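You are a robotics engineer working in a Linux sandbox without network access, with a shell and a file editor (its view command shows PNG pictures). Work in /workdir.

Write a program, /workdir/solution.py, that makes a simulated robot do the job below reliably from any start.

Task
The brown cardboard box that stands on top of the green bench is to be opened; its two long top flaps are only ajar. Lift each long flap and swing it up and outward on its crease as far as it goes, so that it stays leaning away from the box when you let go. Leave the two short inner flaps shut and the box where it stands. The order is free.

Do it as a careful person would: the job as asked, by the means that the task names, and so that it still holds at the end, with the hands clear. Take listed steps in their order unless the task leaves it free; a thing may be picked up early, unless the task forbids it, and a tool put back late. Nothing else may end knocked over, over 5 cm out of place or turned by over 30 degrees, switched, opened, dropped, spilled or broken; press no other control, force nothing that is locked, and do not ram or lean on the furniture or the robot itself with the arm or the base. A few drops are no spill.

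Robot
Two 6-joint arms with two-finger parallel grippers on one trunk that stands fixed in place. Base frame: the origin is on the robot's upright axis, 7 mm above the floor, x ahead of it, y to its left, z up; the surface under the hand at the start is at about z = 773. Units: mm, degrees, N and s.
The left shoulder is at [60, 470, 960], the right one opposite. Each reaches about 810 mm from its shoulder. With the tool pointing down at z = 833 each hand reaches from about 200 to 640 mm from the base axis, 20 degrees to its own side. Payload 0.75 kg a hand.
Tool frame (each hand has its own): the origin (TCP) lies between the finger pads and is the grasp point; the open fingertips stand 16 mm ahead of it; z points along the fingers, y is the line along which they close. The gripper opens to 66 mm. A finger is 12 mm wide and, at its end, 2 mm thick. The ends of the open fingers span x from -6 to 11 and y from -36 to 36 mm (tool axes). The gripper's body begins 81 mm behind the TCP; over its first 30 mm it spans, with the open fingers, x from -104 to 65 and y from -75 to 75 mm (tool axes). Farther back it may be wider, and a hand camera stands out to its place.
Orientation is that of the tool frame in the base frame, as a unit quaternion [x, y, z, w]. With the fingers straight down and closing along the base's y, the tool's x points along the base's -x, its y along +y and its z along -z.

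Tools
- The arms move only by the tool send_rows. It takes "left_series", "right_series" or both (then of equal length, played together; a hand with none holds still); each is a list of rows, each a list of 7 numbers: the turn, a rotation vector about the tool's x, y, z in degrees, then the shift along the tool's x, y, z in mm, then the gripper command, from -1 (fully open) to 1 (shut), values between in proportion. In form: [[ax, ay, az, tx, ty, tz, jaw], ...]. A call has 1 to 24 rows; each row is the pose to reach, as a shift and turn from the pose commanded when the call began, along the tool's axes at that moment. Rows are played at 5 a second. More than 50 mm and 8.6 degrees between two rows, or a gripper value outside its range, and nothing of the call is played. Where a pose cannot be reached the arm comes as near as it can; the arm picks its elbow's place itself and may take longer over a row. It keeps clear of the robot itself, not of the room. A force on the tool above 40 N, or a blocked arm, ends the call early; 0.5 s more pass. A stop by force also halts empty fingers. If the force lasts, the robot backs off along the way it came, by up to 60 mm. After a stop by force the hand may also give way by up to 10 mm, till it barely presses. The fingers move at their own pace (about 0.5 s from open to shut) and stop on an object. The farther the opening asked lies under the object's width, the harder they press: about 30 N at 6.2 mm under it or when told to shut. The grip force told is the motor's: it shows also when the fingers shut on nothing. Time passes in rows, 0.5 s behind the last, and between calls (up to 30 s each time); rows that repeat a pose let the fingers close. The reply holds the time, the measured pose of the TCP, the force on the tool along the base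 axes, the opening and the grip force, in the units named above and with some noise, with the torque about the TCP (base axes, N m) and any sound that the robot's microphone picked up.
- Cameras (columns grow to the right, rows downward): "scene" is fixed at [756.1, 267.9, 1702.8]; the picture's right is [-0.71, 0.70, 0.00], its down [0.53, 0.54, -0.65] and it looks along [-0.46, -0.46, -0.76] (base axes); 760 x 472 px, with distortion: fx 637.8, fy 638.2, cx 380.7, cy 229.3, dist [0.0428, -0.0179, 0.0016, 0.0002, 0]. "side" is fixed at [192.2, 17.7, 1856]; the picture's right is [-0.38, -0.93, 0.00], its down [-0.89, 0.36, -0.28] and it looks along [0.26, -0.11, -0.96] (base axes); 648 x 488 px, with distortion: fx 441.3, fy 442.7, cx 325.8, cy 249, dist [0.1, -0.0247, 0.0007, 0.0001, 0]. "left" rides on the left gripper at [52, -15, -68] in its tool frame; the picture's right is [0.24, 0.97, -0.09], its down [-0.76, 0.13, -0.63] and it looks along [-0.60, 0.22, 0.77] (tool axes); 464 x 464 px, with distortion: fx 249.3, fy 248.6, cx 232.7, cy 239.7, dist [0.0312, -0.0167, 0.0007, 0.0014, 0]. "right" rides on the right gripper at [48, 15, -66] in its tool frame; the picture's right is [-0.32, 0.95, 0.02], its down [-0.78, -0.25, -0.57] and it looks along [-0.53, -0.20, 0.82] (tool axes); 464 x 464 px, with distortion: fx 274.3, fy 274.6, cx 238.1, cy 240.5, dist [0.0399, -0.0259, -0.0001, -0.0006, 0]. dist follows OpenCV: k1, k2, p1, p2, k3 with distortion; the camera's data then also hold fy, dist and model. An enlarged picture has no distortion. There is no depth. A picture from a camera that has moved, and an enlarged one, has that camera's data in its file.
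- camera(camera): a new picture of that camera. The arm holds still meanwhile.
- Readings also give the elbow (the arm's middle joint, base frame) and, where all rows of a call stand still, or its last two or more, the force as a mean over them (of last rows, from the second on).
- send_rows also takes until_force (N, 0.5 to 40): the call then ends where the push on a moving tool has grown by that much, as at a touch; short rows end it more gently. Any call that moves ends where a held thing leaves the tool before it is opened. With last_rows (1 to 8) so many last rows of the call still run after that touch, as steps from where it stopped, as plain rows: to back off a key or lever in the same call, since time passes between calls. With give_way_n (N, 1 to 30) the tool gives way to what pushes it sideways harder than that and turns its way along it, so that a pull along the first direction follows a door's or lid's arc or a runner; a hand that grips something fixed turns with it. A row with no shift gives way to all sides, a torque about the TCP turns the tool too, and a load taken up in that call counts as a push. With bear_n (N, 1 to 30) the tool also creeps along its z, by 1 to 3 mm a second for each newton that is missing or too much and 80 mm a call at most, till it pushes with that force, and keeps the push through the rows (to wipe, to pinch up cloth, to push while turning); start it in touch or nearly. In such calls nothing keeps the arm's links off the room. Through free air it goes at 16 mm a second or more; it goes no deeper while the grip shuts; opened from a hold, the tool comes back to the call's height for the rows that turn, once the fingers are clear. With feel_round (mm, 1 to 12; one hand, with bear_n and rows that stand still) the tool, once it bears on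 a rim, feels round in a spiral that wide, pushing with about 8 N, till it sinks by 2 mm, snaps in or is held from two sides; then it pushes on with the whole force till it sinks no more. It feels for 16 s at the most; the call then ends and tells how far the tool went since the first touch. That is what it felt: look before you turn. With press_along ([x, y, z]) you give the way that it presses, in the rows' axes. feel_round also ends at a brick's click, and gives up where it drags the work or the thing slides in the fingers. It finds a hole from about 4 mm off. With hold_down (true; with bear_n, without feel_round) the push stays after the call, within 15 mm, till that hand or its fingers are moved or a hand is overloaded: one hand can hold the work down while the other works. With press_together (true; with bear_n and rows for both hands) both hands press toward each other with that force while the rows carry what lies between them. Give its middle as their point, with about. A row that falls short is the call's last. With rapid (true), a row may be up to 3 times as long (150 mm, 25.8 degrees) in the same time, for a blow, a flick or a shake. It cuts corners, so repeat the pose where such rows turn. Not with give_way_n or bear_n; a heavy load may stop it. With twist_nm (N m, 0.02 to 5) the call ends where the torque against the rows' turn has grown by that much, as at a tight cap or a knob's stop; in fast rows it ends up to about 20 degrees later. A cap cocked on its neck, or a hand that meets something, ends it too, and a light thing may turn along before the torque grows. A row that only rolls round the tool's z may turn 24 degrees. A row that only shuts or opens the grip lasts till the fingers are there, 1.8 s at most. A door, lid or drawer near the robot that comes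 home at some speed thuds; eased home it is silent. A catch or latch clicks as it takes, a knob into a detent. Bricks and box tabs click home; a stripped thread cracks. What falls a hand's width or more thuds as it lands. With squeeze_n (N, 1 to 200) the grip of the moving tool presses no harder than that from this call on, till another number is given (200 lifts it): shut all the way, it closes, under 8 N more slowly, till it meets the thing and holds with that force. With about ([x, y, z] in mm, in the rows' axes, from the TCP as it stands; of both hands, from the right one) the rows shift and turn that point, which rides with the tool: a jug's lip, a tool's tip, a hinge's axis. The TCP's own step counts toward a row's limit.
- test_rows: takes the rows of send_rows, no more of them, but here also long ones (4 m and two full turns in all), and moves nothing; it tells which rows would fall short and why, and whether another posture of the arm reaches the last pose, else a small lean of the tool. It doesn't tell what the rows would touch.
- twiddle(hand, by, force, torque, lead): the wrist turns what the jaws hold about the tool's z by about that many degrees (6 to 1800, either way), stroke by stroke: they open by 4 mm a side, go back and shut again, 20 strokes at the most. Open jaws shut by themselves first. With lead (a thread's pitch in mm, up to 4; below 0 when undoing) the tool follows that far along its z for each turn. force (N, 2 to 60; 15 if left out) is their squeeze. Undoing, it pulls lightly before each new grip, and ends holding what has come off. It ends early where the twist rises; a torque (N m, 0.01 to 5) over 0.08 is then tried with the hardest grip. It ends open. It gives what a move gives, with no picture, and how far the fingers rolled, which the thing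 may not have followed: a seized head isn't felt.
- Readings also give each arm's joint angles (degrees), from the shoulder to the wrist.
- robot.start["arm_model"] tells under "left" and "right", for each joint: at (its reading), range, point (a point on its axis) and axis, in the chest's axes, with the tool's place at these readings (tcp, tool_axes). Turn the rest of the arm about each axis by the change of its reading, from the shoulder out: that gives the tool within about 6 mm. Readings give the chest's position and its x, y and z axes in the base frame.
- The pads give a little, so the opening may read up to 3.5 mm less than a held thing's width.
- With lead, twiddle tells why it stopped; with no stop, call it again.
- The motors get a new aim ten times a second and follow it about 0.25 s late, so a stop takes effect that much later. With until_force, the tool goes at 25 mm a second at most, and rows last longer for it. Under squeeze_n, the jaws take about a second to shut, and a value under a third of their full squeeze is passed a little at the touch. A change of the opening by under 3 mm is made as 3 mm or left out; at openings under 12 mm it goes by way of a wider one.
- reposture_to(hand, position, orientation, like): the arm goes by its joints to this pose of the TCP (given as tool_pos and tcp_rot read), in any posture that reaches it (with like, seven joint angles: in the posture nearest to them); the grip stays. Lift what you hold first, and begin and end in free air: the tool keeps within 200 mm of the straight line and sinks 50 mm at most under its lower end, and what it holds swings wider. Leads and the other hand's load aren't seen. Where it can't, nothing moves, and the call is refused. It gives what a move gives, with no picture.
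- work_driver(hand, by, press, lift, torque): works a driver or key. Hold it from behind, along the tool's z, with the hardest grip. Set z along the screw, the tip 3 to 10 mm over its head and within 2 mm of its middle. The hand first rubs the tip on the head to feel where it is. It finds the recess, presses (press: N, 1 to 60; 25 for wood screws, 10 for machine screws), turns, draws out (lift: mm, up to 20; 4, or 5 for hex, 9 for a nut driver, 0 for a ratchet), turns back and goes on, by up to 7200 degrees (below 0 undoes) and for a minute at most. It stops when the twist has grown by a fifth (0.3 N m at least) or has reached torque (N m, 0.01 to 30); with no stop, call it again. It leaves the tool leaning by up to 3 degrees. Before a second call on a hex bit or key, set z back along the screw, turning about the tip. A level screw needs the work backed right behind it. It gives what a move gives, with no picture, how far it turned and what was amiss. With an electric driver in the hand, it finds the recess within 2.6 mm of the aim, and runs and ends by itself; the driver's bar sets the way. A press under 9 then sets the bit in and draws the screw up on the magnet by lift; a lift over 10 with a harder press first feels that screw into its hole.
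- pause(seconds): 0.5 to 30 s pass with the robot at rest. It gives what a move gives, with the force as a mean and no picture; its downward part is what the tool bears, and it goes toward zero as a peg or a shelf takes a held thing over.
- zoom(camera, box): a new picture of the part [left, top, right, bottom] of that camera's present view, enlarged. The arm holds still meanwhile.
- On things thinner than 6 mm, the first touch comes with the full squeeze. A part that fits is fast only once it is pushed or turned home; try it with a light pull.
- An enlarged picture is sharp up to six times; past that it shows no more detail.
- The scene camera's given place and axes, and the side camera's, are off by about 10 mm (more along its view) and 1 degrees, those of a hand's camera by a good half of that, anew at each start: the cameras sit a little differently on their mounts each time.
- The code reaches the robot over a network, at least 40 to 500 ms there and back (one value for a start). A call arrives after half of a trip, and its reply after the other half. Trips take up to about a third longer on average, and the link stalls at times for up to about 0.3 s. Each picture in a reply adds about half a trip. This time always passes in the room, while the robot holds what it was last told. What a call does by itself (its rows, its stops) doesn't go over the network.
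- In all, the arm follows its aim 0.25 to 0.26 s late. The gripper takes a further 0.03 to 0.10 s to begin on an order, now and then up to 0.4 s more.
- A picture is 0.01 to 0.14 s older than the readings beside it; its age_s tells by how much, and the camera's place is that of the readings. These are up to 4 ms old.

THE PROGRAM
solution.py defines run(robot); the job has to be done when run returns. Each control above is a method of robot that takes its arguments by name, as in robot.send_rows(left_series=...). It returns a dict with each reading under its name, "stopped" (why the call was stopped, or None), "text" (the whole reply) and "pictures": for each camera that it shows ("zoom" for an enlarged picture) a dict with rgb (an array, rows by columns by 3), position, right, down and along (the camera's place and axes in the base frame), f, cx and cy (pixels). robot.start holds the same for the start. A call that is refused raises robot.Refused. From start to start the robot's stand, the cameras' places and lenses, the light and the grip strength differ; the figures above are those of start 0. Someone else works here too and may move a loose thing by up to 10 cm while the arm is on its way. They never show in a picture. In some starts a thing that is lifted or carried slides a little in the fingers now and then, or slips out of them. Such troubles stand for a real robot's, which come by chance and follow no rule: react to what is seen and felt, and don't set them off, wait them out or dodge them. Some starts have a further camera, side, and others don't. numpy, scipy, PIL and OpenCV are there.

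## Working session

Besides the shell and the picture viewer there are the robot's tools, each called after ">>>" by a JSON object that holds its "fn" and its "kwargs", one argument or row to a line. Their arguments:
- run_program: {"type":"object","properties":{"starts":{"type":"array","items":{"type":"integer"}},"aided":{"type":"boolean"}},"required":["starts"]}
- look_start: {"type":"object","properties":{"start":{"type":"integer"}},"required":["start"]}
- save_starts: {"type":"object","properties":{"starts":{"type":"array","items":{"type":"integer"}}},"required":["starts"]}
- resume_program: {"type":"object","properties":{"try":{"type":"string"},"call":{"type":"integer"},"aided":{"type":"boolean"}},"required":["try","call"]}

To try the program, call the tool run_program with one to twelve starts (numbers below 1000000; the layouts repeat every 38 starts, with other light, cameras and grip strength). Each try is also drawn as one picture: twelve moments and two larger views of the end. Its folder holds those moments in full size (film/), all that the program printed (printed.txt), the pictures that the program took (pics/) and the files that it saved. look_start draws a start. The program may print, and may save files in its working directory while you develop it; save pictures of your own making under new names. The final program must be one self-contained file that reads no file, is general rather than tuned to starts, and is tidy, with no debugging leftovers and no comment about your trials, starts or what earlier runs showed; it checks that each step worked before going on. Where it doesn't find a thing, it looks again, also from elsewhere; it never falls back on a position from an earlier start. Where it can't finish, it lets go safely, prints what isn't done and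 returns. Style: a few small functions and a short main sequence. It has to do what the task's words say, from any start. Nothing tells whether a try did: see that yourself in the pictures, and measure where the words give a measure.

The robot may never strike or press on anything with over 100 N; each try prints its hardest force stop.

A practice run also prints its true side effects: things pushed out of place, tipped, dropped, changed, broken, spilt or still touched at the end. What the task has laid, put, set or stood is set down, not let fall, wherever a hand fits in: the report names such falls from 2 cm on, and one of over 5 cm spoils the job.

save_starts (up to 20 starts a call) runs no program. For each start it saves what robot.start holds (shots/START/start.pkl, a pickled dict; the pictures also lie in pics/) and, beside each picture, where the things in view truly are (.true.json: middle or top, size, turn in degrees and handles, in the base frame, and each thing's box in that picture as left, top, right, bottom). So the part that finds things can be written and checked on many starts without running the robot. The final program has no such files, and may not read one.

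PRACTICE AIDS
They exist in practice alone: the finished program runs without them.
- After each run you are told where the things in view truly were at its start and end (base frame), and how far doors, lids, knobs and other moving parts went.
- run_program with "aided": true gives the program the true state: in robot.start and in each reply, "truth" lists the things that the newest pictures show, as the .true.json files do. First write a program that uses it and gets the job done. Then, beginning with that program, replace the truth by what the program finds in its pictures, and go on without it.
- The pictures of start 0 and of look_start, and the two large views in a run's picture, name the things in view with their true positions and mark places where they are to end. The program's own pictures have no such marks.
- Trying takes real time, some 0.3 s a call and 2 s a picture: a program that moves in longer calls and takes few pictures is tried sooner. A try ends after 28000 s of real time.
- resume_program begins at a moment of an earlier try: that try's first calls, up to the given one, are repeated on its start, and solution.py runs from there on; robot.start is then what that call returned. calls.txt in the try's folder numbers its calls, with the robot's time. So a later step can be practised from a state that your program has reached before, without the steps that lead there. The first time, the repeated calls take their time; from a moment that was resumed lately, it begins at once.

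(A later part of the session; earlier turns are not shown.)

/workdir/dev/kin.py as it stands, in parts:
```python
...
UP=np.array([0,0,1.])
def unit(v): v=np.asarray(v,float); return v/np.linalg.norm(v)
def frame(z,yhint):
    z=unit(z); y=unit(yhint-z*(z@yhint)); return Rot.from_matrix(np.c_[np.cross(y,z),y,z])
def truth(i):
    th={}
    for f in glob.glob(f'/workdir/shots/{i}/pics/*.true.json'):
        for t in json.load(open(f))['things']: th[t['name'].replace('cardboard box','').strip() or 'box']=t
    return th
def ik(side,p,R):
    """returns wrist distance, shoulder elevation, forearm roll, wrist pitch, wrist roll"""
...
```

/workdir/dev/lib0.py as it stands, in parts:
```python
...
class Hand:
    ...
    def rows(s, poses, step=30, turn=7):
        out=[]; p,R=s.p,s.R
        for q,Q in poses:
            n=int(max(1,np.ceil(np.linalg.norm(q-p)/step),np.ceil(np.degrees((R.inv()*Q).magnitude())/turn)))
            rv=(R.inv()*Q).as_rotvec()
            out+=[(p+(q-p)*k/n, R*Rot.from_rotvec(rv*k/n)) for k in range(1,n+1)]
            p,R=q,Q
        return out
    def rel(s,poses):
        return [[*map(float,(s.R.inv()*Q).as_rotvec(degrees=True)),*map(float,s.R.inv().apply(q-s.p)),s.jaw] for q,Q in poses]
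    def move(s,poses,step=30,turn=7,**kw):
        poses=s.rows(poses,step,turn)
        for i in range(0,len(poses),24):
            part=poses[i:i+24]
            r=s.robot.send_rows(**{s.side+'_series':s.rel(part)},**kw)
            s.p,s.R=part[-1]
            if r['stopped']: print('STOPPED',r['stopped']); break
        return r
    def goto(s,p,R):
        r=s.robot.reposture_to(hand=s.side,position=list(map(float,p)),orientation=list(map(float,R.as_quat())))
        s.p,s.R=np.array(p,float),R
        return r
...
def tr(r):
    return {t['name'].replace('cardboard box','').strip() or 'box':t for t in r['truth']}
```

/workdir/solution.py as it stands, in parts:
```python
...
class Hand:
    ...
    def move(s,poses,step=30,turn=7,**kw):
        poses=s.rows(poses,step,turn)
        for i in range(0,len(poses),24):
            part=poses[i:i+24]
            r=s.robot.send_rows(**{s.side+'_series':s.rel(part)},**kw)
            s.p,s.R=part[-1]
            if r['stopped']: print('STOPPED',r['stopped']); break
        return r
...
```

```bash
cd /workdir; cat > dev/plan.py <<'E'
def ease(side,p,R):
    a=R.as_matrix()[:,2]; w=p-200*a-np.array([60,470 if side=='left' else -470,960.]); D=np.linalg.norm(w)
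    if D>600: return (600-D)/2
    w=w/D; lift=unit(UP-w*w[2]); fore=w*D/606-lift*np.sqrt(1-(D/606)**2)
    bend=np.degrees(np.arccos(fore@a))
    return min((600-D)/2,bend-15,126-bend,(D-150)/2)
def plans(T,name,shift=np.zeros(3)):
    c=np.array(T['box']['centre']); L,W,H=T['box']['size']; piv=np.array(T[name]['pivot']); out=unit((piv-c)*[1,1,0]); piv=piv+shift
    d=lambda a:out*np.sin(np.radians(a))+UP*np.cos(np.radians(a))
    res=[]
    for side,sg in(('left',1),('right',-1)):
        al=np.cross(UP,out); al*=-np.sign(al[1])*sg
        for swing in(10,20,30,40,50,60):
            def pose(th,back=0,up=0,al=al,swing=swing):
                tip=piv-al*(L/2-42+back)+(W/2-30)*d(th)+UP*up
                yaw,pitch=np.radians([np.interp(th,[-40,45],[10,swing]),np.interp(th,[-40,45],[15,27])])
                a=(al*np.cos(yaw)+out*np.sin(yaw))*np.cos(pitch)-UP*np.sin(pitch)
                return tip-16*a,frame(a,np.cross(a,UP))
            P=[pose(-68,150)]+[pose(t) for t in(-68,-40,-10,20,45,68)]+[pose(60,0,60)]
            res.append((min(ease(side,*p) for p in P),side,swing,pose,out,al,P))
    return max(res,key=lambda r:min(r[0],25)-r[2]*0.01+r[0]*0.01)
E
cat > dev/kin2.py <<'E'
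import sys; sys.path.insert(0,'dev')
from kin import *
exec(open('dev/plan.py').read())
for name in('back flap','front flap'):
  for shift in ([0,0,0],[0,100,0],[0,-100,0],[40,0,0],[-40,0,0]):
    res=[];ms=[]
    for i in range(38):
        m,side,sw,pose,out,al,P=plans(truth(i),name,np.array(shift))
        J=np.array([ik(side,*p) for p in P]); J[:,2:]*=[1 if side=='right' else -1,1,1 if side=='right' else -1]; res.append(J); ms.append((round(m),side[0],sw))
    res=np.concatenate(res); print(name,shift,np.round(np.nanmin(res,0)),np.round(np.nanmax(res,0)),min(ms))
    if not any(shift): print(ms)
E
python3 dev/kin2.py
```

```text
back flap [0, 0, 0] [215.  30.  63.  39.  30.] [549. 104. 126. 100.  82.] (24, 'l', 40)
[(35, 'r', 10), (35, 'r', 10), (24, 'l', 40), (35, 'r', 30), (27, 'r', 10), (38, 'l', 10), (46, 'l', 30), (32, 'l', 10), (36, 'l', 10), (36, 'r', 10), (40, 'r', 30), (42, 'r', 30), (35, 'l', 10), (31, 'r', 10), (27, 'r', 10), (36, 'l', 10), (41, 'r', 30), (32, 'l', 10), (30, 'r', 10), (31, 'l', 10), (26, 'l', 10), (37, 'l', 10), (25, 'r', 10), (37, 'l', 10), (27, 'r', 10), (31, 'r', 10), (26, 'l', 10), (37, 'l', 10), (27, 'l', 10), (33, 'l', 10), (39, 'l', 30), (36, 'r', 10), (32, 'l', 10), (34, 'r', 10), (39, 'l', 20), (37, 'l', 10), (29, 'l', 10), (36, 'l', 30)]
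back flap [0, 100, 0] [208.  33.  63.  41.  33.] [542. 104. 112.  99.  94.] (26, 'l', 30)
back flap [0, -100, 0] [205.  31.  58.  29.  25.] [559. 110. 134. 102.  92.] (14, 'l', 40)
back flap [40, 0, 0] [239.  37.  67.  41.  33.] [527. 103. 119.  96.  84.] (26, 'l', 40)
back flap [-40, 0, 0] [179.  37.  61.  35.  28.] [514. 111. 134. 100.  84.] (14, 'l', 40)
front flap [0, 0, 0] [212.  33.  46.  27.  17.] [570.  81. 154.  92. 126.] (11, 'l', 10)
[(22, 'r', 30), (28, 'l', 30), (11, 'l', 10), (24, 'r', 10), (18, 'r', 40), (15, 'r', 40), (33, 'r', 30), (22, 'l', 30), (25, 'r', 30), (15, 'l', 40), (19, 'l', 50), (16, 'r', 30), (21, 'r', 30), (26, 'l', 20), (26, 'l', 20), (26, 'r', 30), (15, 'l', 50), (26, 'l', 30), (21, 'l', 30), (18, 'l', 40), (22, 'r', 20), (19, 'r', 40), (23, 'r', 40), (18, 'r', 40), (18, 'l', 30), (19, 'r', 40), (37, 'r', 10), (21, 'r', 30), (26, 'r', 10), (18, 'r', 30), (15, 'l', 30), (24, 'r', 30), (20, 'r', 40), (28, 'l', 20), (31, 'r', 30), (25, 'r', 30), (28, 'r', 20), (25, 'l', 10)]
front flap [0, 100, 0] [204.  28.  35.  26.  26.] [585.  82. 134. 103. 140.] (8, 'r', 40)
front flap [0, -100, 0] [261.  31.  42.  15.   7.] [580.  74. 171.  99. 131.] (0, 'l', 10)
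front flap [40, 0, 0] [249.  27.  10.  19.  24.] [592.  75. 146.  93. 169.] (4, 'l', 60)
front flap [-40, 0, 0] [175.  37.  56.  25.  11.] [553.  87. 162.  92. 111.] (10, 'l', 10)
```

```bash
cd /workdir; cat dev/lib0.py dev/plan.py > solution.py; cat >> solution.py <<'E'
DATA=[]
def log(tag,h,r):
    T=tr(r); m=np.array(r[h.side+'_tool_pos'])
    print(tag,'err',np.round(m-h.p),'aim',np.round(m-h.p+h.off),[v.get('now') if k!='box' else (v['centre'],v['yaw'],v['tilt']) for k,v in sorted(T.items()) if k[:4] in('back','fron','box')], [k for k in r if 'reach' in k])
def snap(robot,tag,cams=('left','right','scene','side'),work=None):
    pics={};T={}
    for c in cams:
        if c not in robot.start['pictures']: continue
        r=robot.camera(camera=c); pics[c]=r['pictures'][c]; T.update(tr(r))
    r=robot.pause(seconds=0.5)
    DATA.append(dict(tag=tag,pics=pics,truth=T,work=work,read={k:v for k,v in r.items() if k not in('pictures','truth','text')}))
def post(side):
    sg=1 if side=='left' else -1
    return np.array([450,430*sg,1160.]), frame([0.03,-0.64*sg,-0.77],np.array([sg,0,0.]))
def go(h,poses,step=25,fix=False):
    r=h.move([(p-h.off,R) for p,R in poses],step=step)
    for k in range(3 if fix else 0):
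        e=np.array(r[h.side+'_tool_pos'])-poses[-1][0]
        if np.linalg.norm(e)<4: break
        h.off=h.off+e; r=h.move([(poses[-1][0]-h.off,poses[-1][1])])
    return r
def run(robot):
    T=tr(robot.start)
    hands={s:Hand(robot,s) for s in('left','right')}
    for s,h in hands.items(): h.goto(*post(s)); h.off=np.zeros(3)
    robot.pause(seconds=0.5)
    snap(robot,'ajar')
    for name in ('back flap','front flap'):
        m,side,sw,pose,out,al,P=plans(T,name); print(name,round(m),side,sw)
        h=hands[side]; o='left' if side=='right' else 'right'; h.off=np.zeros(3)
        r=go(h,[pose(-68,190,90),pose(-68,190),pose(-68,150)],fix=True); log('ready',h,r)
        snap(robot,name+' ready',(o,'scene',side),side)
        h.jaw=1
        r=go(h,[pose(-68,70)],fix=True); log('mouth',h,r)
        r=go(h,[pose(-68)],step=12); log('in',h,r)
        r=go(h,[pose(th) for th in range(-65,-9,5)],step=12); log('-10',h,r)
        snap(robot,name+' -10',(o,),side)
        r=go(h,[pose(th) for th in range(-5,36,5)],step=12); log('35',h,r)
        snap(robot,name+' 35',(o,'scene'),side)
        for th in range(39,80,4):
            r=go(h,[pose(th)],step=10); log(f'{th}',h,r)
            if tr(r)[name]['now']>54: snap(robot,name+f' {th}',(o,),side)
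            if tr(r)['box']['tilt']>=2: break
        r=go(h,[pose(th-12,0,25),pose(th-12,110,60)],step=15); log('up',h,r)
        h.jaw=-1
        r=h.move([post(side)]); log('post',h,r)
        robot.pause(seconds=0.5)
        snap(robot,name+' done')
    pickle.dump(DATA,open('data.pkl','wb'))
E
```

```text
(no output)
```

>>> {"fn": "run_program", "kwargs": {
  "starts": [0,2,16,10,6,21],
  "aided": true
}}

```text
start 0: the program ran to its end; ended at 100 s after 92 calls; force stops 0; side effects: none; picture: runs/007_start0/film.png
truly, at the start (base frame, mm): cardboard box back flap middle [424.0, -56.0, 957.0], turned to -48.2 degrees (shut -90.0, open 60.0); cardboard box front flap middle [582.0, -85.0, 957.0], turned to -48.2 degrees (shut -90.0, open 60.0); cardboard box left flap middle [484.0, -171.0, 911.0], turned to -90.0 degrees (shut -90.0, open 60.0); cardboard box right flap middle [521.0, 30.0, 911.0], turned to -90.0 degrees (shut -90.0, open 60.0); cardboard box middle [503.0, -71.0, 842.0], turned 80.0 degrees
truly, at the end (base frame, mm): cardboard box back flap middle [424.0, -56.0, 957.0], turned to -48.2 degrees (shut -90.0, open 60.0); cardboard box front flap middle [582.0, -85.0, 957.0], turned to -48.2 degrees (shut -90.0, open 60.0); cardboard box left flap middle [484.0, -171.0, 911.0], turned to -90.0 degrees (shut -90.0, open 60.0); cardboard box right flap middle [521.0, 30.0, 911.0], turned to -90.0 degrees (shut -90.0, open 60.0)
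truly, parts that move: cardboard box back flap turns from -90 (shut) to 60 (open) degrees: -48.2 at the start, -48.2 to -48.2 on the way, -48.2 at the end; cardboard box front flap turns from -90 (shut) to 60 (open) degrees: -48.2 at the start, -48.2 to -48.2 on the way, -48.2 at the end; cardboard box left flap turns from -90 (shut) to 60 (open) degrees: -90 at the start, -90 to -90 on the way, -90 at the end; cardboard box right flap turns from -90 (shut) to 60 (open) degrees: -90 at the start, -90 to -90 on the way, -90 at the end; finished handle number eleven power button slides from 0 (shut) to 1 (open) mm: -0 at the start, -0 to -0 on the way, -0 at the end; finished handle number eleven mode button slides from 0 (shut) to 1 (open) mm: -0 at the start, -0 to -0 on the way, -0 at the end
  425.] aim [-2301.   115.   753.] [-48.2, ([503.0, -71.0, 842.0], 80.0, 0), -48.2] []
79 err [-1180.    59.   432.] aim [-2303.   119.   761.] [-48.2, ([503.0, -71.0, 842.0], 80.0, 0), -48.2] []
up err [-1152.    65.   430.] aim [-2275.   125.   758.] [-48.2, -48.2] []
post err [-77. 183. 182.] aim [-1200.   243.   511.] [-48.2, -48.2] ['right hand out of reach, approached as far as the arm can']
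front flap 22 right 30
ready err [-361.  581. 1285.] aim [-620. 1016. 2257.] [-48.2, -48.2] ['right hand out of reach, approached as far as the arm can']
mouth err [-790.  962. 1978.] aim [-1423.  1795.  3733.] [-48.2, ([503.0, -71.0, 842.0], 80.0, 0), -48.2] ['right hand out of reach, approached as far as the arm can']
in err [-776.  949. 1972.] aim [-1409.  1783.  3726.] [-48.2, ([503.0, -71.0, 842.0], 80.0, 0), -48.2] []
-10 err [-823.  950. 1913.] aim [-1456.  1783.  3668.] [-48.2, ([503.0, -71.0, 842.0], 80.0, 0), -48.2] ['right hand out of reach, approached as far as the arm can']
35 err [-868.  947. 1866.] aim [-1501.  1780.  3621.] [-48.2, ([503.0, -71.0, 842.0], 80.0, 0), -48.2] []
39 err [-872.  947. 1866.] aim [-1505.  1780.  3620.] [-48.2, ([503.0, -71.0, 842.0], 80.0, 0), -48.2] []
43 err [-877.  948. 1864.] aim [-1510.  1781.  3618.] [-48.2, ([503.0, -71.0, 842.0], 80.0, 0), -48.2] []
47 err [-883.  950. 1861.] aim [-1515.  1783.  3616.] [-48.2, ([503.0, -71.0, 842.0], 80.0, 0), -48.2] []
51 err [-887.  951. 1861.] aim [-1520.  1784.  3615.] [-48.2, ([503.0, -71.0, 842.0], 80.0, 0), -48.2] []
55 err [-892.  953. 1860.] aim [-1525.  1786.  3614.] [-48.2, ([503.0, -71.0, 842.0], 80.0, 0), -48.2] []
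59 err [-899.  956. 1858.] aim [-1531.  1789.  3613.] [-48.2, ([503.0, -71.0, 842.0], 80.0, 0), -48.2] []
63 err [-904.  958. 1858.] aim [-1537.  1791.  3613.] [-48.2, ([503.0, -71.0, 842.0], 80.0, 0), -48.2] []
67 err [-910.  961. 1859.] aim [-1543.  1794.  3613.] [-48.2, ([503.0, -71.0, 842.0], 80.0, 0), -48.2] []
71 err [-916.  963. 1858.] aim [-1549.  1796.  3613.] [-48.2, ([503.0, -71.0, 842.0], 80.0, 0), -48.2] []
75 err [-922.  965. 1858.] aim [-1555.  1799.  3612.] [-48.2, ([503.0, -71.0, 842.0], 80.0, 0), -48.2] []
79 err [-928.  968. 1860.] aim [-1561.  1801.  3614.] [-48.2, ([503.0, -71.0, 842.0], 80.0, 0), -48.2] []
up err [-883. 1024. 1807.] aim [-1516.  1857.  3562.] [-48.2, ([503.0, -71.0, 842.0], 80.0, 0), -48.2] ['right hand out of reach, approached as far as the arm can']
post err [-17. 241. 100.] aim [-650. 1074. 1854.] [-48.2, -48.2] []

start 2: the program ran to its end; ended at 116 s after 92 calls; force stops 0; side effects: none; picture: runs/007_start2/film.png
truly, at the start (base frame, mm): cardboard box back flap middle [400.0, -59.0, 956.0], turned to -48.1 degrees (shut -90.0, open 60.0); cardboard box front flap middle [541.0, 12.0, 956.0], turned to -48.1 degrees (shut -90.0, open 60.0); cardboard box right flap middle [426.0, 66.0, 910.0], turned to -90.0 degrees (shut -90.0, open 60.0); cardboard box left flap middle [515.0, -113.0, 910.0], turned to -90.0 degrees (shut -90.0, open 60.0); cardboard box middle [470.0, -24.0, 842.0], turned 117.0 degrees
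truly, at the end (base frame, mm): cardboard box back flap middle [400.0, -59.0, 956.0], turned to -48.1 degrees (shut -90.0, open 60.0); cardboard box front flap middle [541.0, 12.0, 956.0], turned to -48.1 degrees (shut -90.0, open 60.0); cardboard box left flap middle [515.0, -113.0, 910.0], turned to -90.0 degrees (shut -90.0, open 60.0)
truly, parts that move: cardboard box back flap turns from -90 (shut) to 60 (open) degrees: -48.1 at the start, -48.1 to -48.1 on the way, -48.1 at the end; cardboard box front flap turns from -90 (shut) to 60 (open) degrees: -48.1 at the start, -48.1 to -48.1 on the way, -48.1 at the end; cardboard box right flap turns from -90 (shut) to 60 (open) degrees: -90 at the start, -90 to -90 on the way, -90 at the end; cardboard box left flap turns from -90 (shut) to 60 (open) degrees: -90 at the start, -90 to -90 on the way, -90 at the end; finished handle number eleven power button slides from 0 (shut) to 1 (open) mm: -0 at the start, -0 to -0 on the way, -0 at the end; finished handle number eleven mode button slides from 0 (shut) to 1 (open) mm: -0 at the start, -0 to -0 on the way, -0 at the end; finished handle number eleven plus button slides from 0 (shut) to 1 (open) mm: -0 at the start, -0 to -0 on the way, -0 at the end
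far as the arm can']
in err [  -18. -1358.  2119.] aim [   -7. -2533.  3984.] [-48.1, ([470.0, -24.0, 842.0], 117.0, 0), -48.1] ['left hand out of reach, approached as far as the arm can']
-10 err [  -84. -1390.  2060.] aim [  -73. -2565.  3926.] [-48.1, ([470.0, -24.0, 842.0], 117.0, 0), -48.1] ['left hand out of reach, approached as far as the arm can']
35 err [ -149. -1422.  2075.] aim [ -138. -2597.  3940.] [-48.1, ([470.0, -24.0, 842.0], 117.0, 0), -48.1] ['left hand out of reach, approached as far as the arm can']
39 err [ -154. -1424.  2079.] aim [ -143. -2600.  3944.] [-48.1, ([470.0, -24.0, 842.0], 117.0, 0), -48.1] ['left hand out of reach, approached as far as the arm can']
43 err [ -158. -1427.  2083.] aim [ -147. -2602.  3949.] [-48.1, ([470.0, -24.0, 842.0], 117.0, 0), -48.1] ['left hand out of reach, approached as far as the arm can']
47 err [ -163. -1429.  2088.] aim [ -151. -2604.  3954.] [-48.1, ([470.0, -24.0, 842.0], 117.0, 0), -48.1] ['left hand out of reach, approached as far as the arm can']
51 err [ -166. -1431.  2093.] aim [ -155. -2606.  3958.] [-48.1, ([470.0, -24.0, 842.0], 117.0, 0), -48.1] ['left hand out of reach, approached as far as the arm can']
55 err [ -170. -1433.  2098.] aim [ -159. -2608.  3964.] [-48.1, ([470.0, -24.0, 842.0], 117.0, 0), -48.1] ['left hand out of reach, approached as far as the arm can']
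59 err [ -173. -1435.  2102.] aim [ -161. -2610.  3967.] [-48.1, ([470.0, -24.0, 842.0], 117.0, 0), -48.1] ['left hand out of reach, approached as far as the arm can']
63 err [ -174. -1437.  2108.] aim [ -163. -2613.  3974.] [-48.1, ([470.0, -24.0, 842.0], 117.0, 0), -48.1] ['left hand out of reach, approached as far as the arm can']
67 err [ -177. -1439.  2114.] aim [ -166. -2614.  3980.] [-48.1, ([470.0, -24.0, 842.0], 117.0, 0), -48.1] ['left hand out of reach, approached as far as the arm can']
71 err [ -177. -1441.  2116.] aim [ -166. -2616.  3981.] [-48.1, ([470.0, -24.0, 842.0], 117.0, 0), -48.1] ['left hand out of reach, approached as far as the arm can']
75 err [ -178. -1443.  2119.] aim [ -167. -2618.  3984.] [-48.1, ([470.0, -24.0, 842.0], 117.0, 0), -48.1] ['left hand out of reach, approached as far as the arm can']
79 err [ -177. -1446.  2120.] aim [ -165. -2621.  3985.] [-48.1, ([470.0, -24.0, 842.0], 117.0, 0), -48.1] []
up err [  -85. -1427.  2076.] aim [  -74. -2602.  3941.] [-48.1, ([470.0, -24.0, 842.0], 117.0, 0), -48.1] []
post err [-396. -170.  198.] aim [ -385. -1345.  2063.] [-48.1, -48.1] []

start 16: the program ran to its end; ended at 87 s after 87 calls; force stops 0; side effects: none; picture: runs/007_start16/film.png
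truly, at the start (base frame, mm): cardboard box back flap middle [377.0, 91.0, 973.0], turned to -48.4 degrees (shut -90.0, open 60.0); cardboard box front flap middle [553.0, 72.0, 973.0], turned to -48.4 degrees (shut -90.0, open 60.0); cardboard box left flap middle [453.0, -30.0, 922.0], turned to -90.0 degrees (shut -90.0, open 60.0); cardboard box right flap middle [477.0, 193.0, 922.0], turned to -90.0 degrees (shut -90.0, open 60.0); cardboard box middle [465.0, 82.0, 846.0], turned 84.0 degrees
truly, at the end (base frame, mm): cardboard box back flap middle [256.0, 57.0, 962.0], turned to 60.0 degrees (shut -90.0, open 60.0); cardboard box front flap middle [542.0, 33.0, 971.0], turned to -50.5 degrees (shut -90.0, open 60.0); cardboard box right flap middle [466.0, 152.0, 922.0], turned to -90.0 degrees (shut -90.0, open 60.0); cardboard box left flap middle [447.0, -72.0, 922.0], turned to -90.0 degrees (shut -90.0, open 60.0); finished handle number eleven minus button middle [794.0, 259.0, 803.0], slid to -0.0 (shut 0.0, open 1.0); finished handle number eleven plus button middle [789.0, 247.0, 804.0], slid to -0.0 (shut 0.0, open 1.0); finished handle number eleven mode button middle [784.0, 234.0, 805.0], slid to -0.0 (shut 0.0, open 1.0); finished handle number eleven power button middle [779.0, 220.0, 806.0], slid to -0.0 (shut 0.0, open 1.0); finished handle number eleven middle [786.0, 240.0, 787.0], turned 159.0 degrees
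truly, parts that move: cardboard box back flap turns from -90 (shut) to 60 (open) degrees: -48.4 at the start, -48.4 to 60 on the way, 60 at the end; cardboard box front flap turns from -90 (shut) to 60 (open) degrees: -48.4 at the start, -50.5 to -48.4 on the way, -50.5 at the end; cardboard box left flap turns from -90 (shut) to 60 (open) degrees: -90 at the start, -90 to -90 on the way, -90 at the end; cardboard box right flap turns from -90 (shut) to 60 (open) degrees: -90 at the start, -90 to -90 on the way, -90 at the end; finished handle number eleven power button slides from 0 (shut) to 1 (open) mm: -0 at the start, -0 to -0 on the way, -0 at the end; finished handle number eleven mode button slides from 0 (shut) to 1 (open) mm: -0 at the start, -0 to -0 on the way, -0 at the end; finished handle number eleven plus button slides from 0 (shut) to 1 (open) mm: -0 at the start, -0 to -0 on the way, -0 at the end; finished handle number eleven minus button slides from 0 (shut) to 1 (open) mm: -0 at the start, -0 to -0 on the way, -0 at the end
84.0, 0), -48.6] []
51 err [  2.  -1. -15.] aim [ -3.  -3. -19.] [58.9, ([465.0, 82.0, 846.0], 84.0, 0), -48.6] []
55 err [  4.  -0. -12.] aim [ -1.  -2. -15.] [60.0, ([464.0, 82.0, 847.0], 84.0, 1), -48.6] []
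59 err [  3.  -1. -10.] aim [ -2.  -3. -14.] [60.0, ([461.0, 82.0, 853.0], 84.0, 3), -48.7] []
up err [ 2.  3. -9.] aim [ -3.   1. -13.] [60.0, ([465.0, 82.0, 846.0], 84.0, 0), -48.7] []
post err [-0.  1. -4.] aim [-5. -2. -8.] [60.0, -48.7] []
front flap 15 left 50
ready err [-222.  121.  508.] aim [-378.  221.  896.] [60.0, ([465.0, 82.0, 846.0], 84.0, 0), -48.7] ['left hand out of reach, approached as far as the arm can']
mouth err [-330.  127.  604.] aim [-600.  262. 1170.] [60.0, ([465.0, 82.0, 846.0], 84.0, 0), -48.7] ['left hand out of reach, approached as far as the arm can']
in err [-289.  151.  578.] aim [-559.  285. 1144.] [60.0, ([465.0, 82.0, 846.0], 84.0, 0), -48.7] []
-10 err [-357.  171.  506.] aim [-627.  306. 1072.] [60.0, ([465.0, 82.0, 846.0], 84.0, 0), -48.7] ['left hand out of reach, approached as far as the arm can']
35 err [-447.  196.  452.] aim [-717.  331. 1018.] [60.0, ([465.0, 81.0, 846.0], 84.0, 0), -49.1] []
39 err [-458.  196.  447.] aim [-728.  331. 1012.] [60.0, ([464.0, 80.0, 846.0], 84.0, 0), -49.6] []
43 err [-468.  195.  445.] aim [-738.  330. 1011.] [60.0, ([464.0, 78.0, 846.0], 84.0, 0), -49.6] []
47 err [-476.  192.  447.] aim [-747.  327. 1012.] [60.0, ([463.0, 73.0, 846.0], 84.0, 0), -49.7] []
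51 err [-487.  190.  445.] aim [-757.  325. 1010.] [60.0, ([462.0, 70.0, 846.0], 84.0, 0), -49.8] []
55 err [-496.  189.  445.] aim [-766.  323. 1010.] [60.0, ([462.0, 67.0, 846.0], 84.0, 0), -49.9] []
59 err [-505.  186.  446.] aim [-775.  320. 1011.] [60.0, ([461.0, 64.0, 846.0], 84.0, 0), -50.0] []
63 err [-514.  182.  448.] aim [-784.  317. 1013.] [60.0, ([461.0, 59.0, 846.0], 84.0, 0), -50.1] []
67 err [-523.  179.  450.] aim [-793.  313. 1016.] [60.0, ([460.0, 55.0, 846.0], 84.0, 0), -50.2] []
71 err [-531.  176.  452.] aim [-801.  311. 1018.] [60.0, ([459.0, 52.0, 846.0], 85.0, 0), -50.2] []
75 err [-540.  172.  454.] aim [-810.  307. 1020.] [60.0, ([458.0, 47.0, 846.0], 85.0, 0), -50.3] []
79 err [-547.  166.  458.] aim [-817.  301. 1024.] [60.0, ([456.0, 41.0, 846.0], 85.0, 0), -50.4] []
up err [-568.  180.  416.] aim [-838.  315.  982.] [60.0, ([456.0, 40.0, 846.0], 85.0, 0), -50.5] []
post err [ 85.  44. -81.] aim [-185.  178.  484.] [60.0, -50.5] ['left hand out of reach, approached as far as the arm can']

start 10: the program ran to its end; ended at 87 s after 85 calls; force stops 1, the hardest at 43 N; side effects: none; picture: runs/007_start10/film.png
truly, at the start (base frame, mm): cardboard box back flap middle [390.0, 120.0, 980.0], turned to -48.3 degrees (shut -90.0, open 60.0); cardboard box front flap middle [559.0, 103.0, 980.0], turned to -48.3 degrees (shut -90.0, open 60.0); cardboard box right flap middle [485.0, 219.0, 931.0], turned to -90.0 degrees (shut -90.0, open 60.0); cardboard box left flap middle [464.0, 4.0, 931.0], turned to -90.0 degrees (shut -90.0, open 60.0); cardboard box middle [474.0, 111.0, 858.0], turned 84.0 degrees
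truly, at the end (base frame, mm): cardboard box back flap middle [284.0, 130.0, 969.0], turned to 60.0 degrees (shut -90.0, open 60.0); cardboard box front flap middle [558.0, 116.0, 976.0], turned to -52.9 degrees (shut -90.0, open 60.0); cardboard box right flap middle [482.0, 228.0, 931.0], turned to -90.0 degrees (shut -90.0, open 60.0); finished handle number eleven power button middle [739.0, 271.0, 821.0], slid to -0.0 (shut 0.0, open 1.0); finished handle number eleven mode button middle [752.0, 279.0, 820.0], slid to -0.0 (shut 0.0, open 1.0); finished handle number eleven plus button middle [763.0, 286.0, 819.0], slid to -0.0 (shut 0.0, open 1.0); finished handle number eleven minus button middle [774.0, 293.0, 817.0], slid to -0.0 (shut 0.0, open 1.0); finished handle number eleven middle [757.0, 282.0, 801.0], turned 121.0 degrees
truly, parts that move: cardboard box back flap turns from -90 (shut) to 60 (open) degrees: -48.3 at the start, -48.3 to 60 on the way, 60 at the end; cardboard box front flap turns from -90 (shut) to 60 (open) degrees: -48.3 at the start, -52.9 to -48.3 on the way, -52.9 at the end; cardboard box right flap turns from -90 (shut) to 60 (open) degrees: -90 at the start, -90 to -90 on the way, -90 at the end; cardboard box left flap turns from -90 (shut) to 60 (open) degrees: -90 at the start, -90 to -90 on the way, -90 at the end; finished handle number eleven power button slides from 0 (shut) to 1 (open) mm: -0 at the start, -0 to -0 on the way, -0 at the end; finished handle number eleven mode button slides from 0 (shut) to 1 (open) mm: -0 at the start, -0 to -0 on the way, -0 at the end; finished handle number eleven plus button slides from 0 (shut) to 1 (open) mm: -0 at the start, -0 to -0 on the way, -0 at the end; finished handle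 number eleven minus button slides from 0 (shut) to 1 (open) mm: -0 at the start, -0 to -0 on the way, -0 at the end
0, 0), -48.5] []
51 err [  2.   1. -14.] aim [ -1.  -3. -20.] [60.0, ([470.0, 112.0, 864.0], 84.0, 3), -48.5] []
up err [  3.   4. -11.] aim [ -0.   1. -18.] [60.0, ([474.0, 111.0, 858.0], 84.0, 0), -48.5] []
post err [-0. -0. -6.] aim [ -4.  -3. -13.] [60.0, -48.5] []
front flap 19 left 50
ready err [-213.   87.  509.] aim [-364.  160.  896.] [60.0, ([474.0, 111.0, 858.0], 84.0, 0), -48.5] ['left hand out of reach, approached as far as the arm can']
mouth err [-361.   39.  607.] aim [-650.  101. 1174.] [60.0, ([474.0, 111.0, 858.0], 84.0, 0), -48.5] ['left hand out of reach, approached as far as the arm can']
in err [-318.   64.  581.] aim [-607.  126. 1147.] [60.0, ([474.0, 111.0, 858.0], 84.0, 0), -48.5] []
-10 err [-384.   81.  512.] aim [-674.  143. 1078.] [60.0, ([474.0, 111.0, 858.0], 84.0, 0), -48.5] ['left hand out of reach, approached as far as the arm can']
35 err [-462.  105.  477.] aim [-751.  167. 1043.] [60.0, ([474.0, 111.0, 858.0], 84.0, 0), -48.5] []
39 err [-467.  105.  481.] aim [-757.  168. 1048.] [60.0, ([474.0, 111.0, 858.0], 84.0, 0), -48.6] []
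43 err [-472.  106.  486.] aim [-761.  168. 1052.] [60.0, ([474.0, 111.0, 858.0], 84.0, 0), -48.6] []
47 err [-477.  107.  491.] aim [-766.  169. 1058.] [60.0, ([474.0, 111.0, 858.0], 84.0, 0), -48.6] []
STOPPED stopped in row 1 (left hand): the force on the tool passed its limit at 43 N (the readings are from after the stop); the commanded pose is now the measured one
51 err [-482.  105.  499.] aim [-771.  167. 1066.] [60.0, ([474.0, 111.0, 858.0], 84.0, 0), -48.6] []
55 err [-487.  106.  504.] aim [-776.  168. 1070.] [60.0, ([474.0, 111.0, 858.0], 84.0, 0), -48.6] []
59 err [-491.  106.  510.] aim [-780.  168. 1076.] [60.0, ([474.0, 111.0, 858.0], 84.0, 0), -48.6] []
63 err [-495.  106.  516.] aim [-784.  169. 1082.] [60.0, ([474.0, 111.0, 858.0], 84.0, 0), -48.7] []
67 err [-499.  107.  523.] aim [-788.  169. 1089.] [60.0, ([474.0, 111.0, 858.0], 84.0, 0), -48.7] []
71 err [-502.  104.  530.] aim [-792.  166. 1096.] [60.0, ([474.0, 111.0, 858.0], 84.0, 0), -48.7] []
75 err [-507.  101.  537.] aim [-796.  163. 1103.] [60.0, ([474.0, 111.0, 858.0], 84.0, 0), -48.7] []
79 err [-511.   98.  544.] aim [-800.  161. 1111.] [60.0, ([474.0, 111.0, 858.0], 84.0, 0), -48.7] []
up err [-559.   99.  465.] aim [-848.  161. 1031.] [60.0, ([476.0, 120.0, 858.0], 87.0, 0), -52.9] []
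post err [ 97.  50. -39.] aim [-192.  112.  527.] [60.0, -52.9] ['left hand out of reach, approached as far as the arm can']

start 6: the program ran to its end; ended at 117 s after 85 calls; force stops 0; side effects: none; picture: runs/007_start6/film.png
truly, at the start (base frame, mm): cardboard box back flap middle [352.0, -106.0, 971.0], turned to -48.2 degrees (shut -90.0, open 60.0); cardboard box front flap middle [519.0, -107.0, 971.0], turned to -48.2 degrees (shut -90.0, open 60.0); cardboard box left flap middle [435.0, -213.0, 923.0], turned to -90.0 degrees (shut -90.0, open 60.0); cardboard box right flap middle [436.0, 0.0, 923.0], turned to -90.0 degrees (shut -90.0, open 60.0); cardboard box middle [435.0, -106.0, 851.0], turned 90.0 degrees
truly, at the end (base frame, mm): cardboard box back flap middle [316.0, -87.0, 992.0], turned to -9.9 degrees (shut -90.0, open 60.0); cardboard box front flap middle [517.0, -96.0, 967.0], turned to -53.1 degrees (shut -90.0, open 60.0); cardboard box left flap middle [432.0, -198.0, 923.0], turned to -90.0 degrees (shut -90.0, open 60.0)
truly, parts that move: cardboard box back flap turns from -90 (shut) to 60 (open) degrees: -48.2 at the start, -48.2 to 60 on the way, -9.9 at the end; cardboard box front flap turns from -90 (shut) to 60 (open) degrees: -48.2 at the start, -53.1 to -48.2 on the way, -53.1 at the end; cardboard box left flap turns from -90 (shut) to 60 (open) degrees: -90 at the start, -90 to -90 on the way, -90 at the end; cardboard box right flap turns from -90 (shut) to 60 (open) degrees: -90 at the start, -90 to -90 on the way, -90 at the end; finished handle number eleven minus button slides from 0 (shut) to 1 (open) mm: -0 at the start, -0 to -0 on the way, -0 at the end; finished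 handle number eleven plus button slides from 0 (shut) to 1 (open) mm: -0 at the start, -0 to -0 on the way, -0 at the end; finished handle number eleven mode button slides from 0 (shut) to 1 (open) mm: -0 at the start, -0 to -0 on the way, -0 at the end; finished handle number eleven power button slides from 0 (shut) to 1 (open) mm: -0 at the start, -0 to -0 on the way, -0 at the end
1.0], 90.0, 0), -48.6] []
post err [-1. -0. -4.] aim [-6.  2. -9.] [60.0, -48.6] []
front flap 33 right 30
ready err [-558.  148.  336.] aim [-885.  242.  625.] [60.0, ([435.0, -106.0, 851.0], 90.0, 0), -48.6] ['right hand out of reach, approached as far as the arm can']
mouth err [-1092.   166.   334.] aim [-1992.   316.   660.] [60.0, ([435.0, -106.0, 851.0], 90.0, 0), -48.6] ['right hand out of reach, approached as far as the arm can']
in err [-1089.   103.   329.] aim [-1989.   252.   655.] [60.0, ([435.0, -106.0, 851.0], 90.0, 0), -48.6] ['right hand out of reach, approached as far as the arm can']
-10 err [-1165.    99.   263.] aim [-2064.   248.   589.] [60.0, ([435.0, -106.0, 851.0], 90.0, 0), -48.6] ['right hand out of reach, approached as far as the arm can']
35 err [-1239.    94.   274.] aim [-2139.   243.   600.] [60.0, ([435.0, -106.0, 851.0], 90.0, 0), -48.6] ['right hand out of reach, approached as far as the arm can']
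39 err [-1246.    95.   276.] aim [-2146.   244.   602.] [60.0, ([435.0, -106.0, 851.0], 90.0, 0), -48.6] []
43 err [-1254.    97.   274.] aim [-2153.   246.   600.] [60.0, ([435.0, -106.0, 851.0], 90.0, 0), -48.6] []
47 err [-1262.    98.   273.] aim [-2162.   248.   599.] [60.0, ([435.0, -106.0, 851.0], 90.0, 0), -48.6] []
51 err [-1271.   101.   272.] aim [-2170.   251.   598.] [60.0, ([435.0, -106.0, 851.0], 90.0, 0), -48.6] []
55 err [-1280.   104.   273.] aim [-2179.   253.   599.] [60.0, ([435.0, -106.0, 851.0], 90.0, 0), -48.6] []
59 err [-1287.   107.   275.] aim [-2187.   256.   601.] [60.0, ([435.0, -106.0, 851.0], 90.0, 0), -48.6] []
63 err [-1291.   108.   281.] aim [-2190.   257.   607.] [60.0, ([435.0, -106.0, 851.0], 90.0, 0), -48.6] ['right hand out of reach, approached as far as the arm can']
67 err [-1298.   111.   284.] aim [-2198.   260.   610.] [60.0, ([435.0, -106.0, 851.0], 90.0, 0), -48.6] []
71 err [-1305.   116.   286.] aim [-2205.   265.   612.] [60.0, ([435.0, -106.0, 851.0], 90.0, 0), -48.6] []
75 err [-1312.   120.   289.] aim [-2211.   270.   615.] [60.0, ([435.0, -106.0, 851.0], 90.0, 0), -48.6] []
79 err [-1318.   125.   293.] aim [-2218.   274.   619.] [60.0, ([435.0, -106.0, 851.0], 90.0, 0), -48.6] []
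up err [-1302.   219.   215.] aim [-2201.   368.   541.] [60.0, ([435.0, -106.0, 851.0], 90.0, 0), -48.6] ['right hand out of reach, approached as far as the arm can']
post err [-71. 173. 170.] aim [-971.  322.  496.] [-9.9, -53.1] ['right hand out of reach, approached as far as the arm can']

start 21: the program ran to its end; ended at 85 s after 86 calls; force stops 2, the hardest at 42 N; side effects: none; picture: runs/007_start21/film.png
truly, at the start (base frame, mm): cardboard box back flap middle [406.0, -64.0, 983.0], turned to -48.2 degrees (shut -90.0, open 60.0); cardboard box front flap middle [574.0, -76.0, 983.0], turned to -48.2 degrees (shut -90.0, open 60.0); cardboard box left flap middle [483.0, -177.0, 934.0], turned to -90.0 degrees (shut -90.0, open 60.0); cardboard box right flap middle [498.0, 37.0, 934.0], turned to -90.0 degrees (shut -90.0, open 60.0); cardboard box middle [490.0, -70.0, 861.0], turned 86.0 degrees
truly, at the end (base frame, mm): cardboard box back flap middle [299.0, -56.0, 972.0], turned to 60.0 degrees (shut -90.0, open 60.0); cardboard box front flap middle [574.0, -76.0, 982.0], turned to -48.7 degrees (shut -90.0, open 60.0); cardboard box right flap middle [498.0, 37.0, 934.0], turned to -90.0 degrees (shut -90.0, open 60.0)
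truly, parts that move: cardboard box back flap turns from -90 (shut) to 60 (open) degrees: -48.2 at the start, -48.2 to 60 on the way, 60 at the end; cardboard box front flap turns from -90 (shut) to 60 (open) degrees: -48.2 at the start, -48.7 to -48.2 on the way, -48.7 at the end; cardboard box left flap turns from -90 (shut) to 60 (open) degrees: -90 at the start, -90 to -90 on the way, -90 at the end; cardboard box right flap turns from -90 (shut) to 60 (open) degrees: -90 at the start, -90 to -90 on the way, -90 at the end; finished handle number eleven power button slides from 0 (shut) to 1 (open) mm: -0 at the start, -0 to -0 on the way, -0 at the end; finished handle number eleven mode button slides from 0 (shut) to 1 (open) mm: -0 at the start, -0 to -0 on the way, -0 at the end; finished handle number eleven plus button slides from 0 (shut) to 1 (open) mm: -0 at the start, -0 to -0 on the way, -0 at the end; finished handle number eleven minus button slides from 0 (shut) to 1 (open) mm: -0 at the start, -0 to -0 on the way, -0 at the end
.] [60.0, ([490.0, -70.0, 861.0], 86.0, 0), -48.5] []
post err [-2. -1. -5.] aim [ -3.   2. -15.] [60.0, -48.5] []
front flap 19 right 40
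ready err [-326.  102.  309.] aim [-543.  153.  561.] [60.0, ([490.0, -70.0, 861.0], 86.0, 0), -48.5] ['right hand out of reach, approached as far as the arm can']
mouth err [-503.  127.  326.] aim [-932.  235.  640.] [60.0, ([490.0, -70.0, 861.0], 86.0, 0), -48.5] ['right hand out of reach, approached as far as the arm can']
in err [-470.   96.  293.] aim [-899.  205.  607.] [60.0, ([490.0, -70.0, 861.0], 86.0, 0), -48.5] []
-10 err [-543.   99.  228.] aim [-972.  207.  542.] [60.0, ([490.0, -70.0, 861.0], 86.0, 0), -48.5] ['right hand out of reach, approached as far as the arm can']
35 err [-616.   91.  224.] aim [-1045.   200.   538.] [60.0, ([490.0, -71.0, 863.0], 86.0, 0), -48.5] []
39 err [-622.   92.  229.] aim [-1050.   201.   543.] [60.0, ([490.0, -71.0, 862.0], 86.0, 0), -48.5] []
STOPPED stopped in row 1 (right hand): the force on the tool passed its limit at 40 N (the readings are from after the stop); the commanded pose is now the measured one
43 err [-627.   93.  234.] aim [-1056.   202.   548.] [60.0, ([490.0, -70.0, 861.0], 86.0, 0), -48.6] []
47 err [-632.   93.  239.] aim [-1061.   202.   553.] [60.0, ([490.0, -70.0, 861.0], 86.0, 0), -48.6] []
51 err [-636.   94.  245.] aim [-1065.   203.   559.] [60.0, ([490.0, -70.0, 861.0], 86.0, 0), -48.6] []
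55 err [-641.   95.  251.] aim [-1070.   204.   564.] [60.0, ([490.0, -70.0, 861.0], 86.0, 0), -48.6] []
59 err [-645.   96.  256.] aim [-1074.   205.   570.] [60.0, ([490.0, -70.0, 861.0], 86.0, 0), -48.6] []
63 err [-649.   96.  263.] aim [-1078.   205.   577.] [60.0, ([490.0, -70.0, 861.0], 86.0, 0), -48.6] []
67 err [-652.   98.  269.] aim [-1081.   207.   583.] [60.0, ([490.0, -70.0, 861.0], 86.0, 0), -48.6] []
71 err [-654.   99.  276.] aim [-1083.   208.   590.] [60.0, ([490.0, -70.0, 861.0], 86.0, 0), -48.6] []
STOPPED stopped in row 1 (right hand): the force on the tool passed its limit at 42 N (the readings are from after the stop); the commanded pose is now the measured one
75 err [-657.   99.  284.] aim [-1086.   208.   598.] [60.0, ([490.0, -70.0, 861.0], 86.0, 0), -48.7] []
79 err [-659.  103.  292.] aim [-1088.   211.   606.] [60.0, ([490.0, -70.0, 861.0], 86.0, 0), -48.7] []
up err [-688.   93.  242.] aim [-1117.   202.   556.] [60.0, ([490.0, -70.0, 861.0], 86.0, 0), -48.7] []
post err [-37.  16. 144.] aim [-466.  125.  458.] [60.0, -48.7] []
```

```bash
cd /workdir; head -3 runs/007_start0/printed.txt | cut -c1-200; cat dev/lib0.py dev/plan.py > solution.py; cat >> solution.py <<'E'
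def post(side):
    sg=1 if side=='left' else -1
    return np.array([450,430*sg,1160.]), frame([0.03,-0.64*sg,-0.77],np.array([sg,0,0.]))
def run(robot):
    T=tr(robot.start)
    hands={s:Hand(robot,s) for s in('left','right')}
    for s,h in hands.items(): r=h.goto(*post(s)); print(r[s+'_joint angles'])
    for name in ('back flap','front flap'):
        m,side,sw,pose,out,al,P=plans(T,name); print(name,round(m),side,sw)
        h=hands[side]
        for PP in ([pose(-68,190,90),pose(-68,190),pose(-68,150)],P):
            print([round(ease(side,*p)) for p in PP])
            print(robot.test_rows(**{side+'_series':h.rel(PP)})['text'])
        print(robot.test_rows(**{side+'_series':h.rel(h.rows([pose(-68,190,90)]))})['text'])
E
```

```text
back flap 35 right 10
ready err [-551.  136.  452.] aim [-803.  229.  841.] [-48.2, -48.2] ['right hand out of reach, approached as far as the arm can']
mouth err [-1418.    42.   295.] aim [-2542.   102.   623.] [-48.2, ([503.0, -71.0, 842.0], 80.0, 0), -48.2] ['right hand out of reach, approached as far as the arm can']
```

>>> {"fn": "run_program", "kwargs": {
  "starts": [0,16],
  "aided": true
}}

```text
start 0: the program crashed; ended at 6 s after 5 calls; force stops 0; side effects: none; picture: runs/008_start0/film.png
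truly, at the start (base frame, mm): cardboard box back flap middle [424.0, -56.0, 957.0], turned to -48.2 degrees (shut -90.0, open 60.0); cardboard box front flap middle [582.0, -85.0, 957.0], turned to -48.2 degrees (shut -90.0, open 60.0); cardboard box left flap middle [484.0, -171.0, 911.0], turned to -90.0 degrees (shut -90.0, open 60.0); cardboard box right flap middle [521.0, 30.0, 911.0], turned to -90.0 degrees (shut -90.0, open 60.0); cardboard box middle [503.0, -71.0, 842.0], turned 80.0 degrees
truly, at the end (base frame, mm): cardboard box back flap middle [424.0, -56.0, 957.0], turned to -48.2 degrees (shut -90.0, open 60.0); cardboard box front flap middle [582.0, -85.0, 957.0], turned to -48.2 degrees (shut -90.0, open 60.0); cardboard box left flap middle [484.0, -171.0, 911.0], turned to -90.0 degrees (shut -90.0, open 60.0)
truly, parts that move: cardboard box back flap turns from -90 (shut) to 60 (open) degrees: -48.2 at the start, -48.2 to -48.2 on the way, -48.2 at the end; cardboard box front flap turns from -90 (shut) to 60 (open) degrees: -48.2 at the start, -48.2 to -48.2 on the way, -48.2 at the end; cardboard box left flap turns from -90 (shut) to 60 (open) degrees: -90 at the start, -90 to -90 on the way, -90 at the end; cardboard box right flap turns from -90 (shut) to 60 (open) degrees: -90 at the start, -90 to -90 on the way, -90 at the end
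[-12.7, 10.1, 0.0, 69.5, 40.3, 106.2, -91.4]
[-12.5, 8.3, 0.0, 69.4, 40.2, 106.2, -91.5]
back flap 35 right 10
[28, 35, 39]
right hand would fall short: row 1, 2, 3 (row 1: joint 6 at its end (1 is at the shoulder); short by 78.0 mm and 108.0 degrees; another posture of the arm reaches the last pose)
[39, 54, 55, 51, 44, 38, 35, 37]
right hand would fall short: row 1, 2, 3, 4, 5, 6, 7, 8 (row 1: joint 6 at its end (1 is at the shoulder); short by 138.0 mm and 111.0 degrees; another posture of the arm reaches the last pose)
Traceback (most recent call last):
  File "solution.py", line 69, in run
    print(robot.test_rows(**{side+'_series':h.rel(h.rows([pose(-68,190,90)]))})['text'])
          ~~~~~~~~~~~~~~~^^^^^^^^^^^^^^^^^^^^^^^^^^^^^^^^^^^^^^^^^^^^^^^^^^^^^^
Refused: the rows must be a list of 1 to 24 entries

start 16: the program crashed; ended at 6 s after 5 calls; force stops 0; side effects: none; picture: runs/008_start16/film.png
truly, at the start (base frame, mm): cardboard box back flap middle [377.0, 91.0, 973.0], turned to -48.4 degrees (shut -90.0, open 60.0); cardboard box front flap middle [553.0, 72.0, 973.0], turned to -48.4 degrees (shut -90.0, open 60.0); cardboard box left flap middle [453.0, -30.0, 922.0], turned to -90.0 degrees (shut -90.0, open 60.0); cardboard box right flap middle [477.0, 193.0, 922.0], turned to -90.0 degrees (shut -90.0, open 60.0); cardboard box middle [465.0, 82.0, 846.0], turned 84.0 degrees
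truly, at the end (base frame, mm): cardboard box back flap middle [377.0, 91.0, 973.0], turned to -48.4 degrees (shut -90.0, open 60.0); cardboard box front flap middle [553.0, 72.0, 973.0], turned to -48.4 degrees (shut -90.0, open 60.0); cardboard box right flap middle [477.0, 193.0, 922.0], turned to -90.0 degrees (shut -90.0, open 60.0)
truly, parts that move: cardboard box back flap turns from -90 (shut) to 60 (open) degrees: -48.4 at the start, -48.4 to -48.4 on the way, -48.4 at the end; cardboard box front flap turns from -90 (shut) to 60 (open) degrees: -48.4 at the start, -48.4 to -48.4 on the way, -48.4 at the end; cardboard box left flap turns from -90 (shut) to 60 (open) degrees: -90 at the start, -90 to -90 on the way, -90 at the end; cardboard box right flap turns from -90 (shut) to 60 (open) degrees: -90 at the start, -90 to -90 on the way, -90 at the end
[-12.7, 8.1, 0.0, 70.3, 40.5, 106.2, -91.7]
[-12.7, 10.4, 0.0, 69.4, 40.5, 106.3, -91.5]
back flap 41 right 30
[41, 45, 49]
every row is in reach
[49, 46, 44, 46, 46, 45, 41, 45]
every row is in reach
Traceback (most recent call last):
  File "solution.py", line 69, in run
    print(robot.test_rows(**{side+'_series':h.rel(h.rows([pose(-68,190,90)]))})['text'])
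          ~~~~~~~~~~~~~~~^^^^^^^^^^^^^^^^^^^^^^^^^^^^^^^^^^^^^^^^^^^^^^^^^^^^^^
Refused: the rows must be a list of 1 to 24 entries
```

```bash
cd /workdir; python3 - <<'E'
s=open('runs/007_start0/solution.py').read()
s=s.replace("return np.array([450,430*sg,1160.]), frame([0.03,-0.64*sg,-0.77],np.array([sg,0,0.]))","a=unit([0.03,-sg,-0.42]); return np.array([450,430*sg,1170.]), frame(a,np.cross(a,UP))")
s=s.replace("if r['stopped']: print('STOPPED',r['stopped']); break","if r['stopped'] or 'out of reach' in r['text']: print(r['text']); raise SystemError('stop')")
s=s.replace("def run(robot):","def run(robot):\n    try: run2(robot)\n    except SystemError: print('ABORT')\n    pickle.dump(DATA,open('data.pkl','wb'))\ndef run2(robot):")
s=s.replace("[pose(-68,190,90),pose(-68,190),pose(-68,150)]","[pose(-68,180,60),pose(-68,180),pose(-68,150)]")
s=s.replace("print(tag,'err',np.round(m-h.p),","if tag in('ready','mouth','in','-10','35','up') or T.get('box',{}).get('tilt',0)>=2: print(tag,")
open('solution.py','w').write(s)
E
```

```text
(no output)
```

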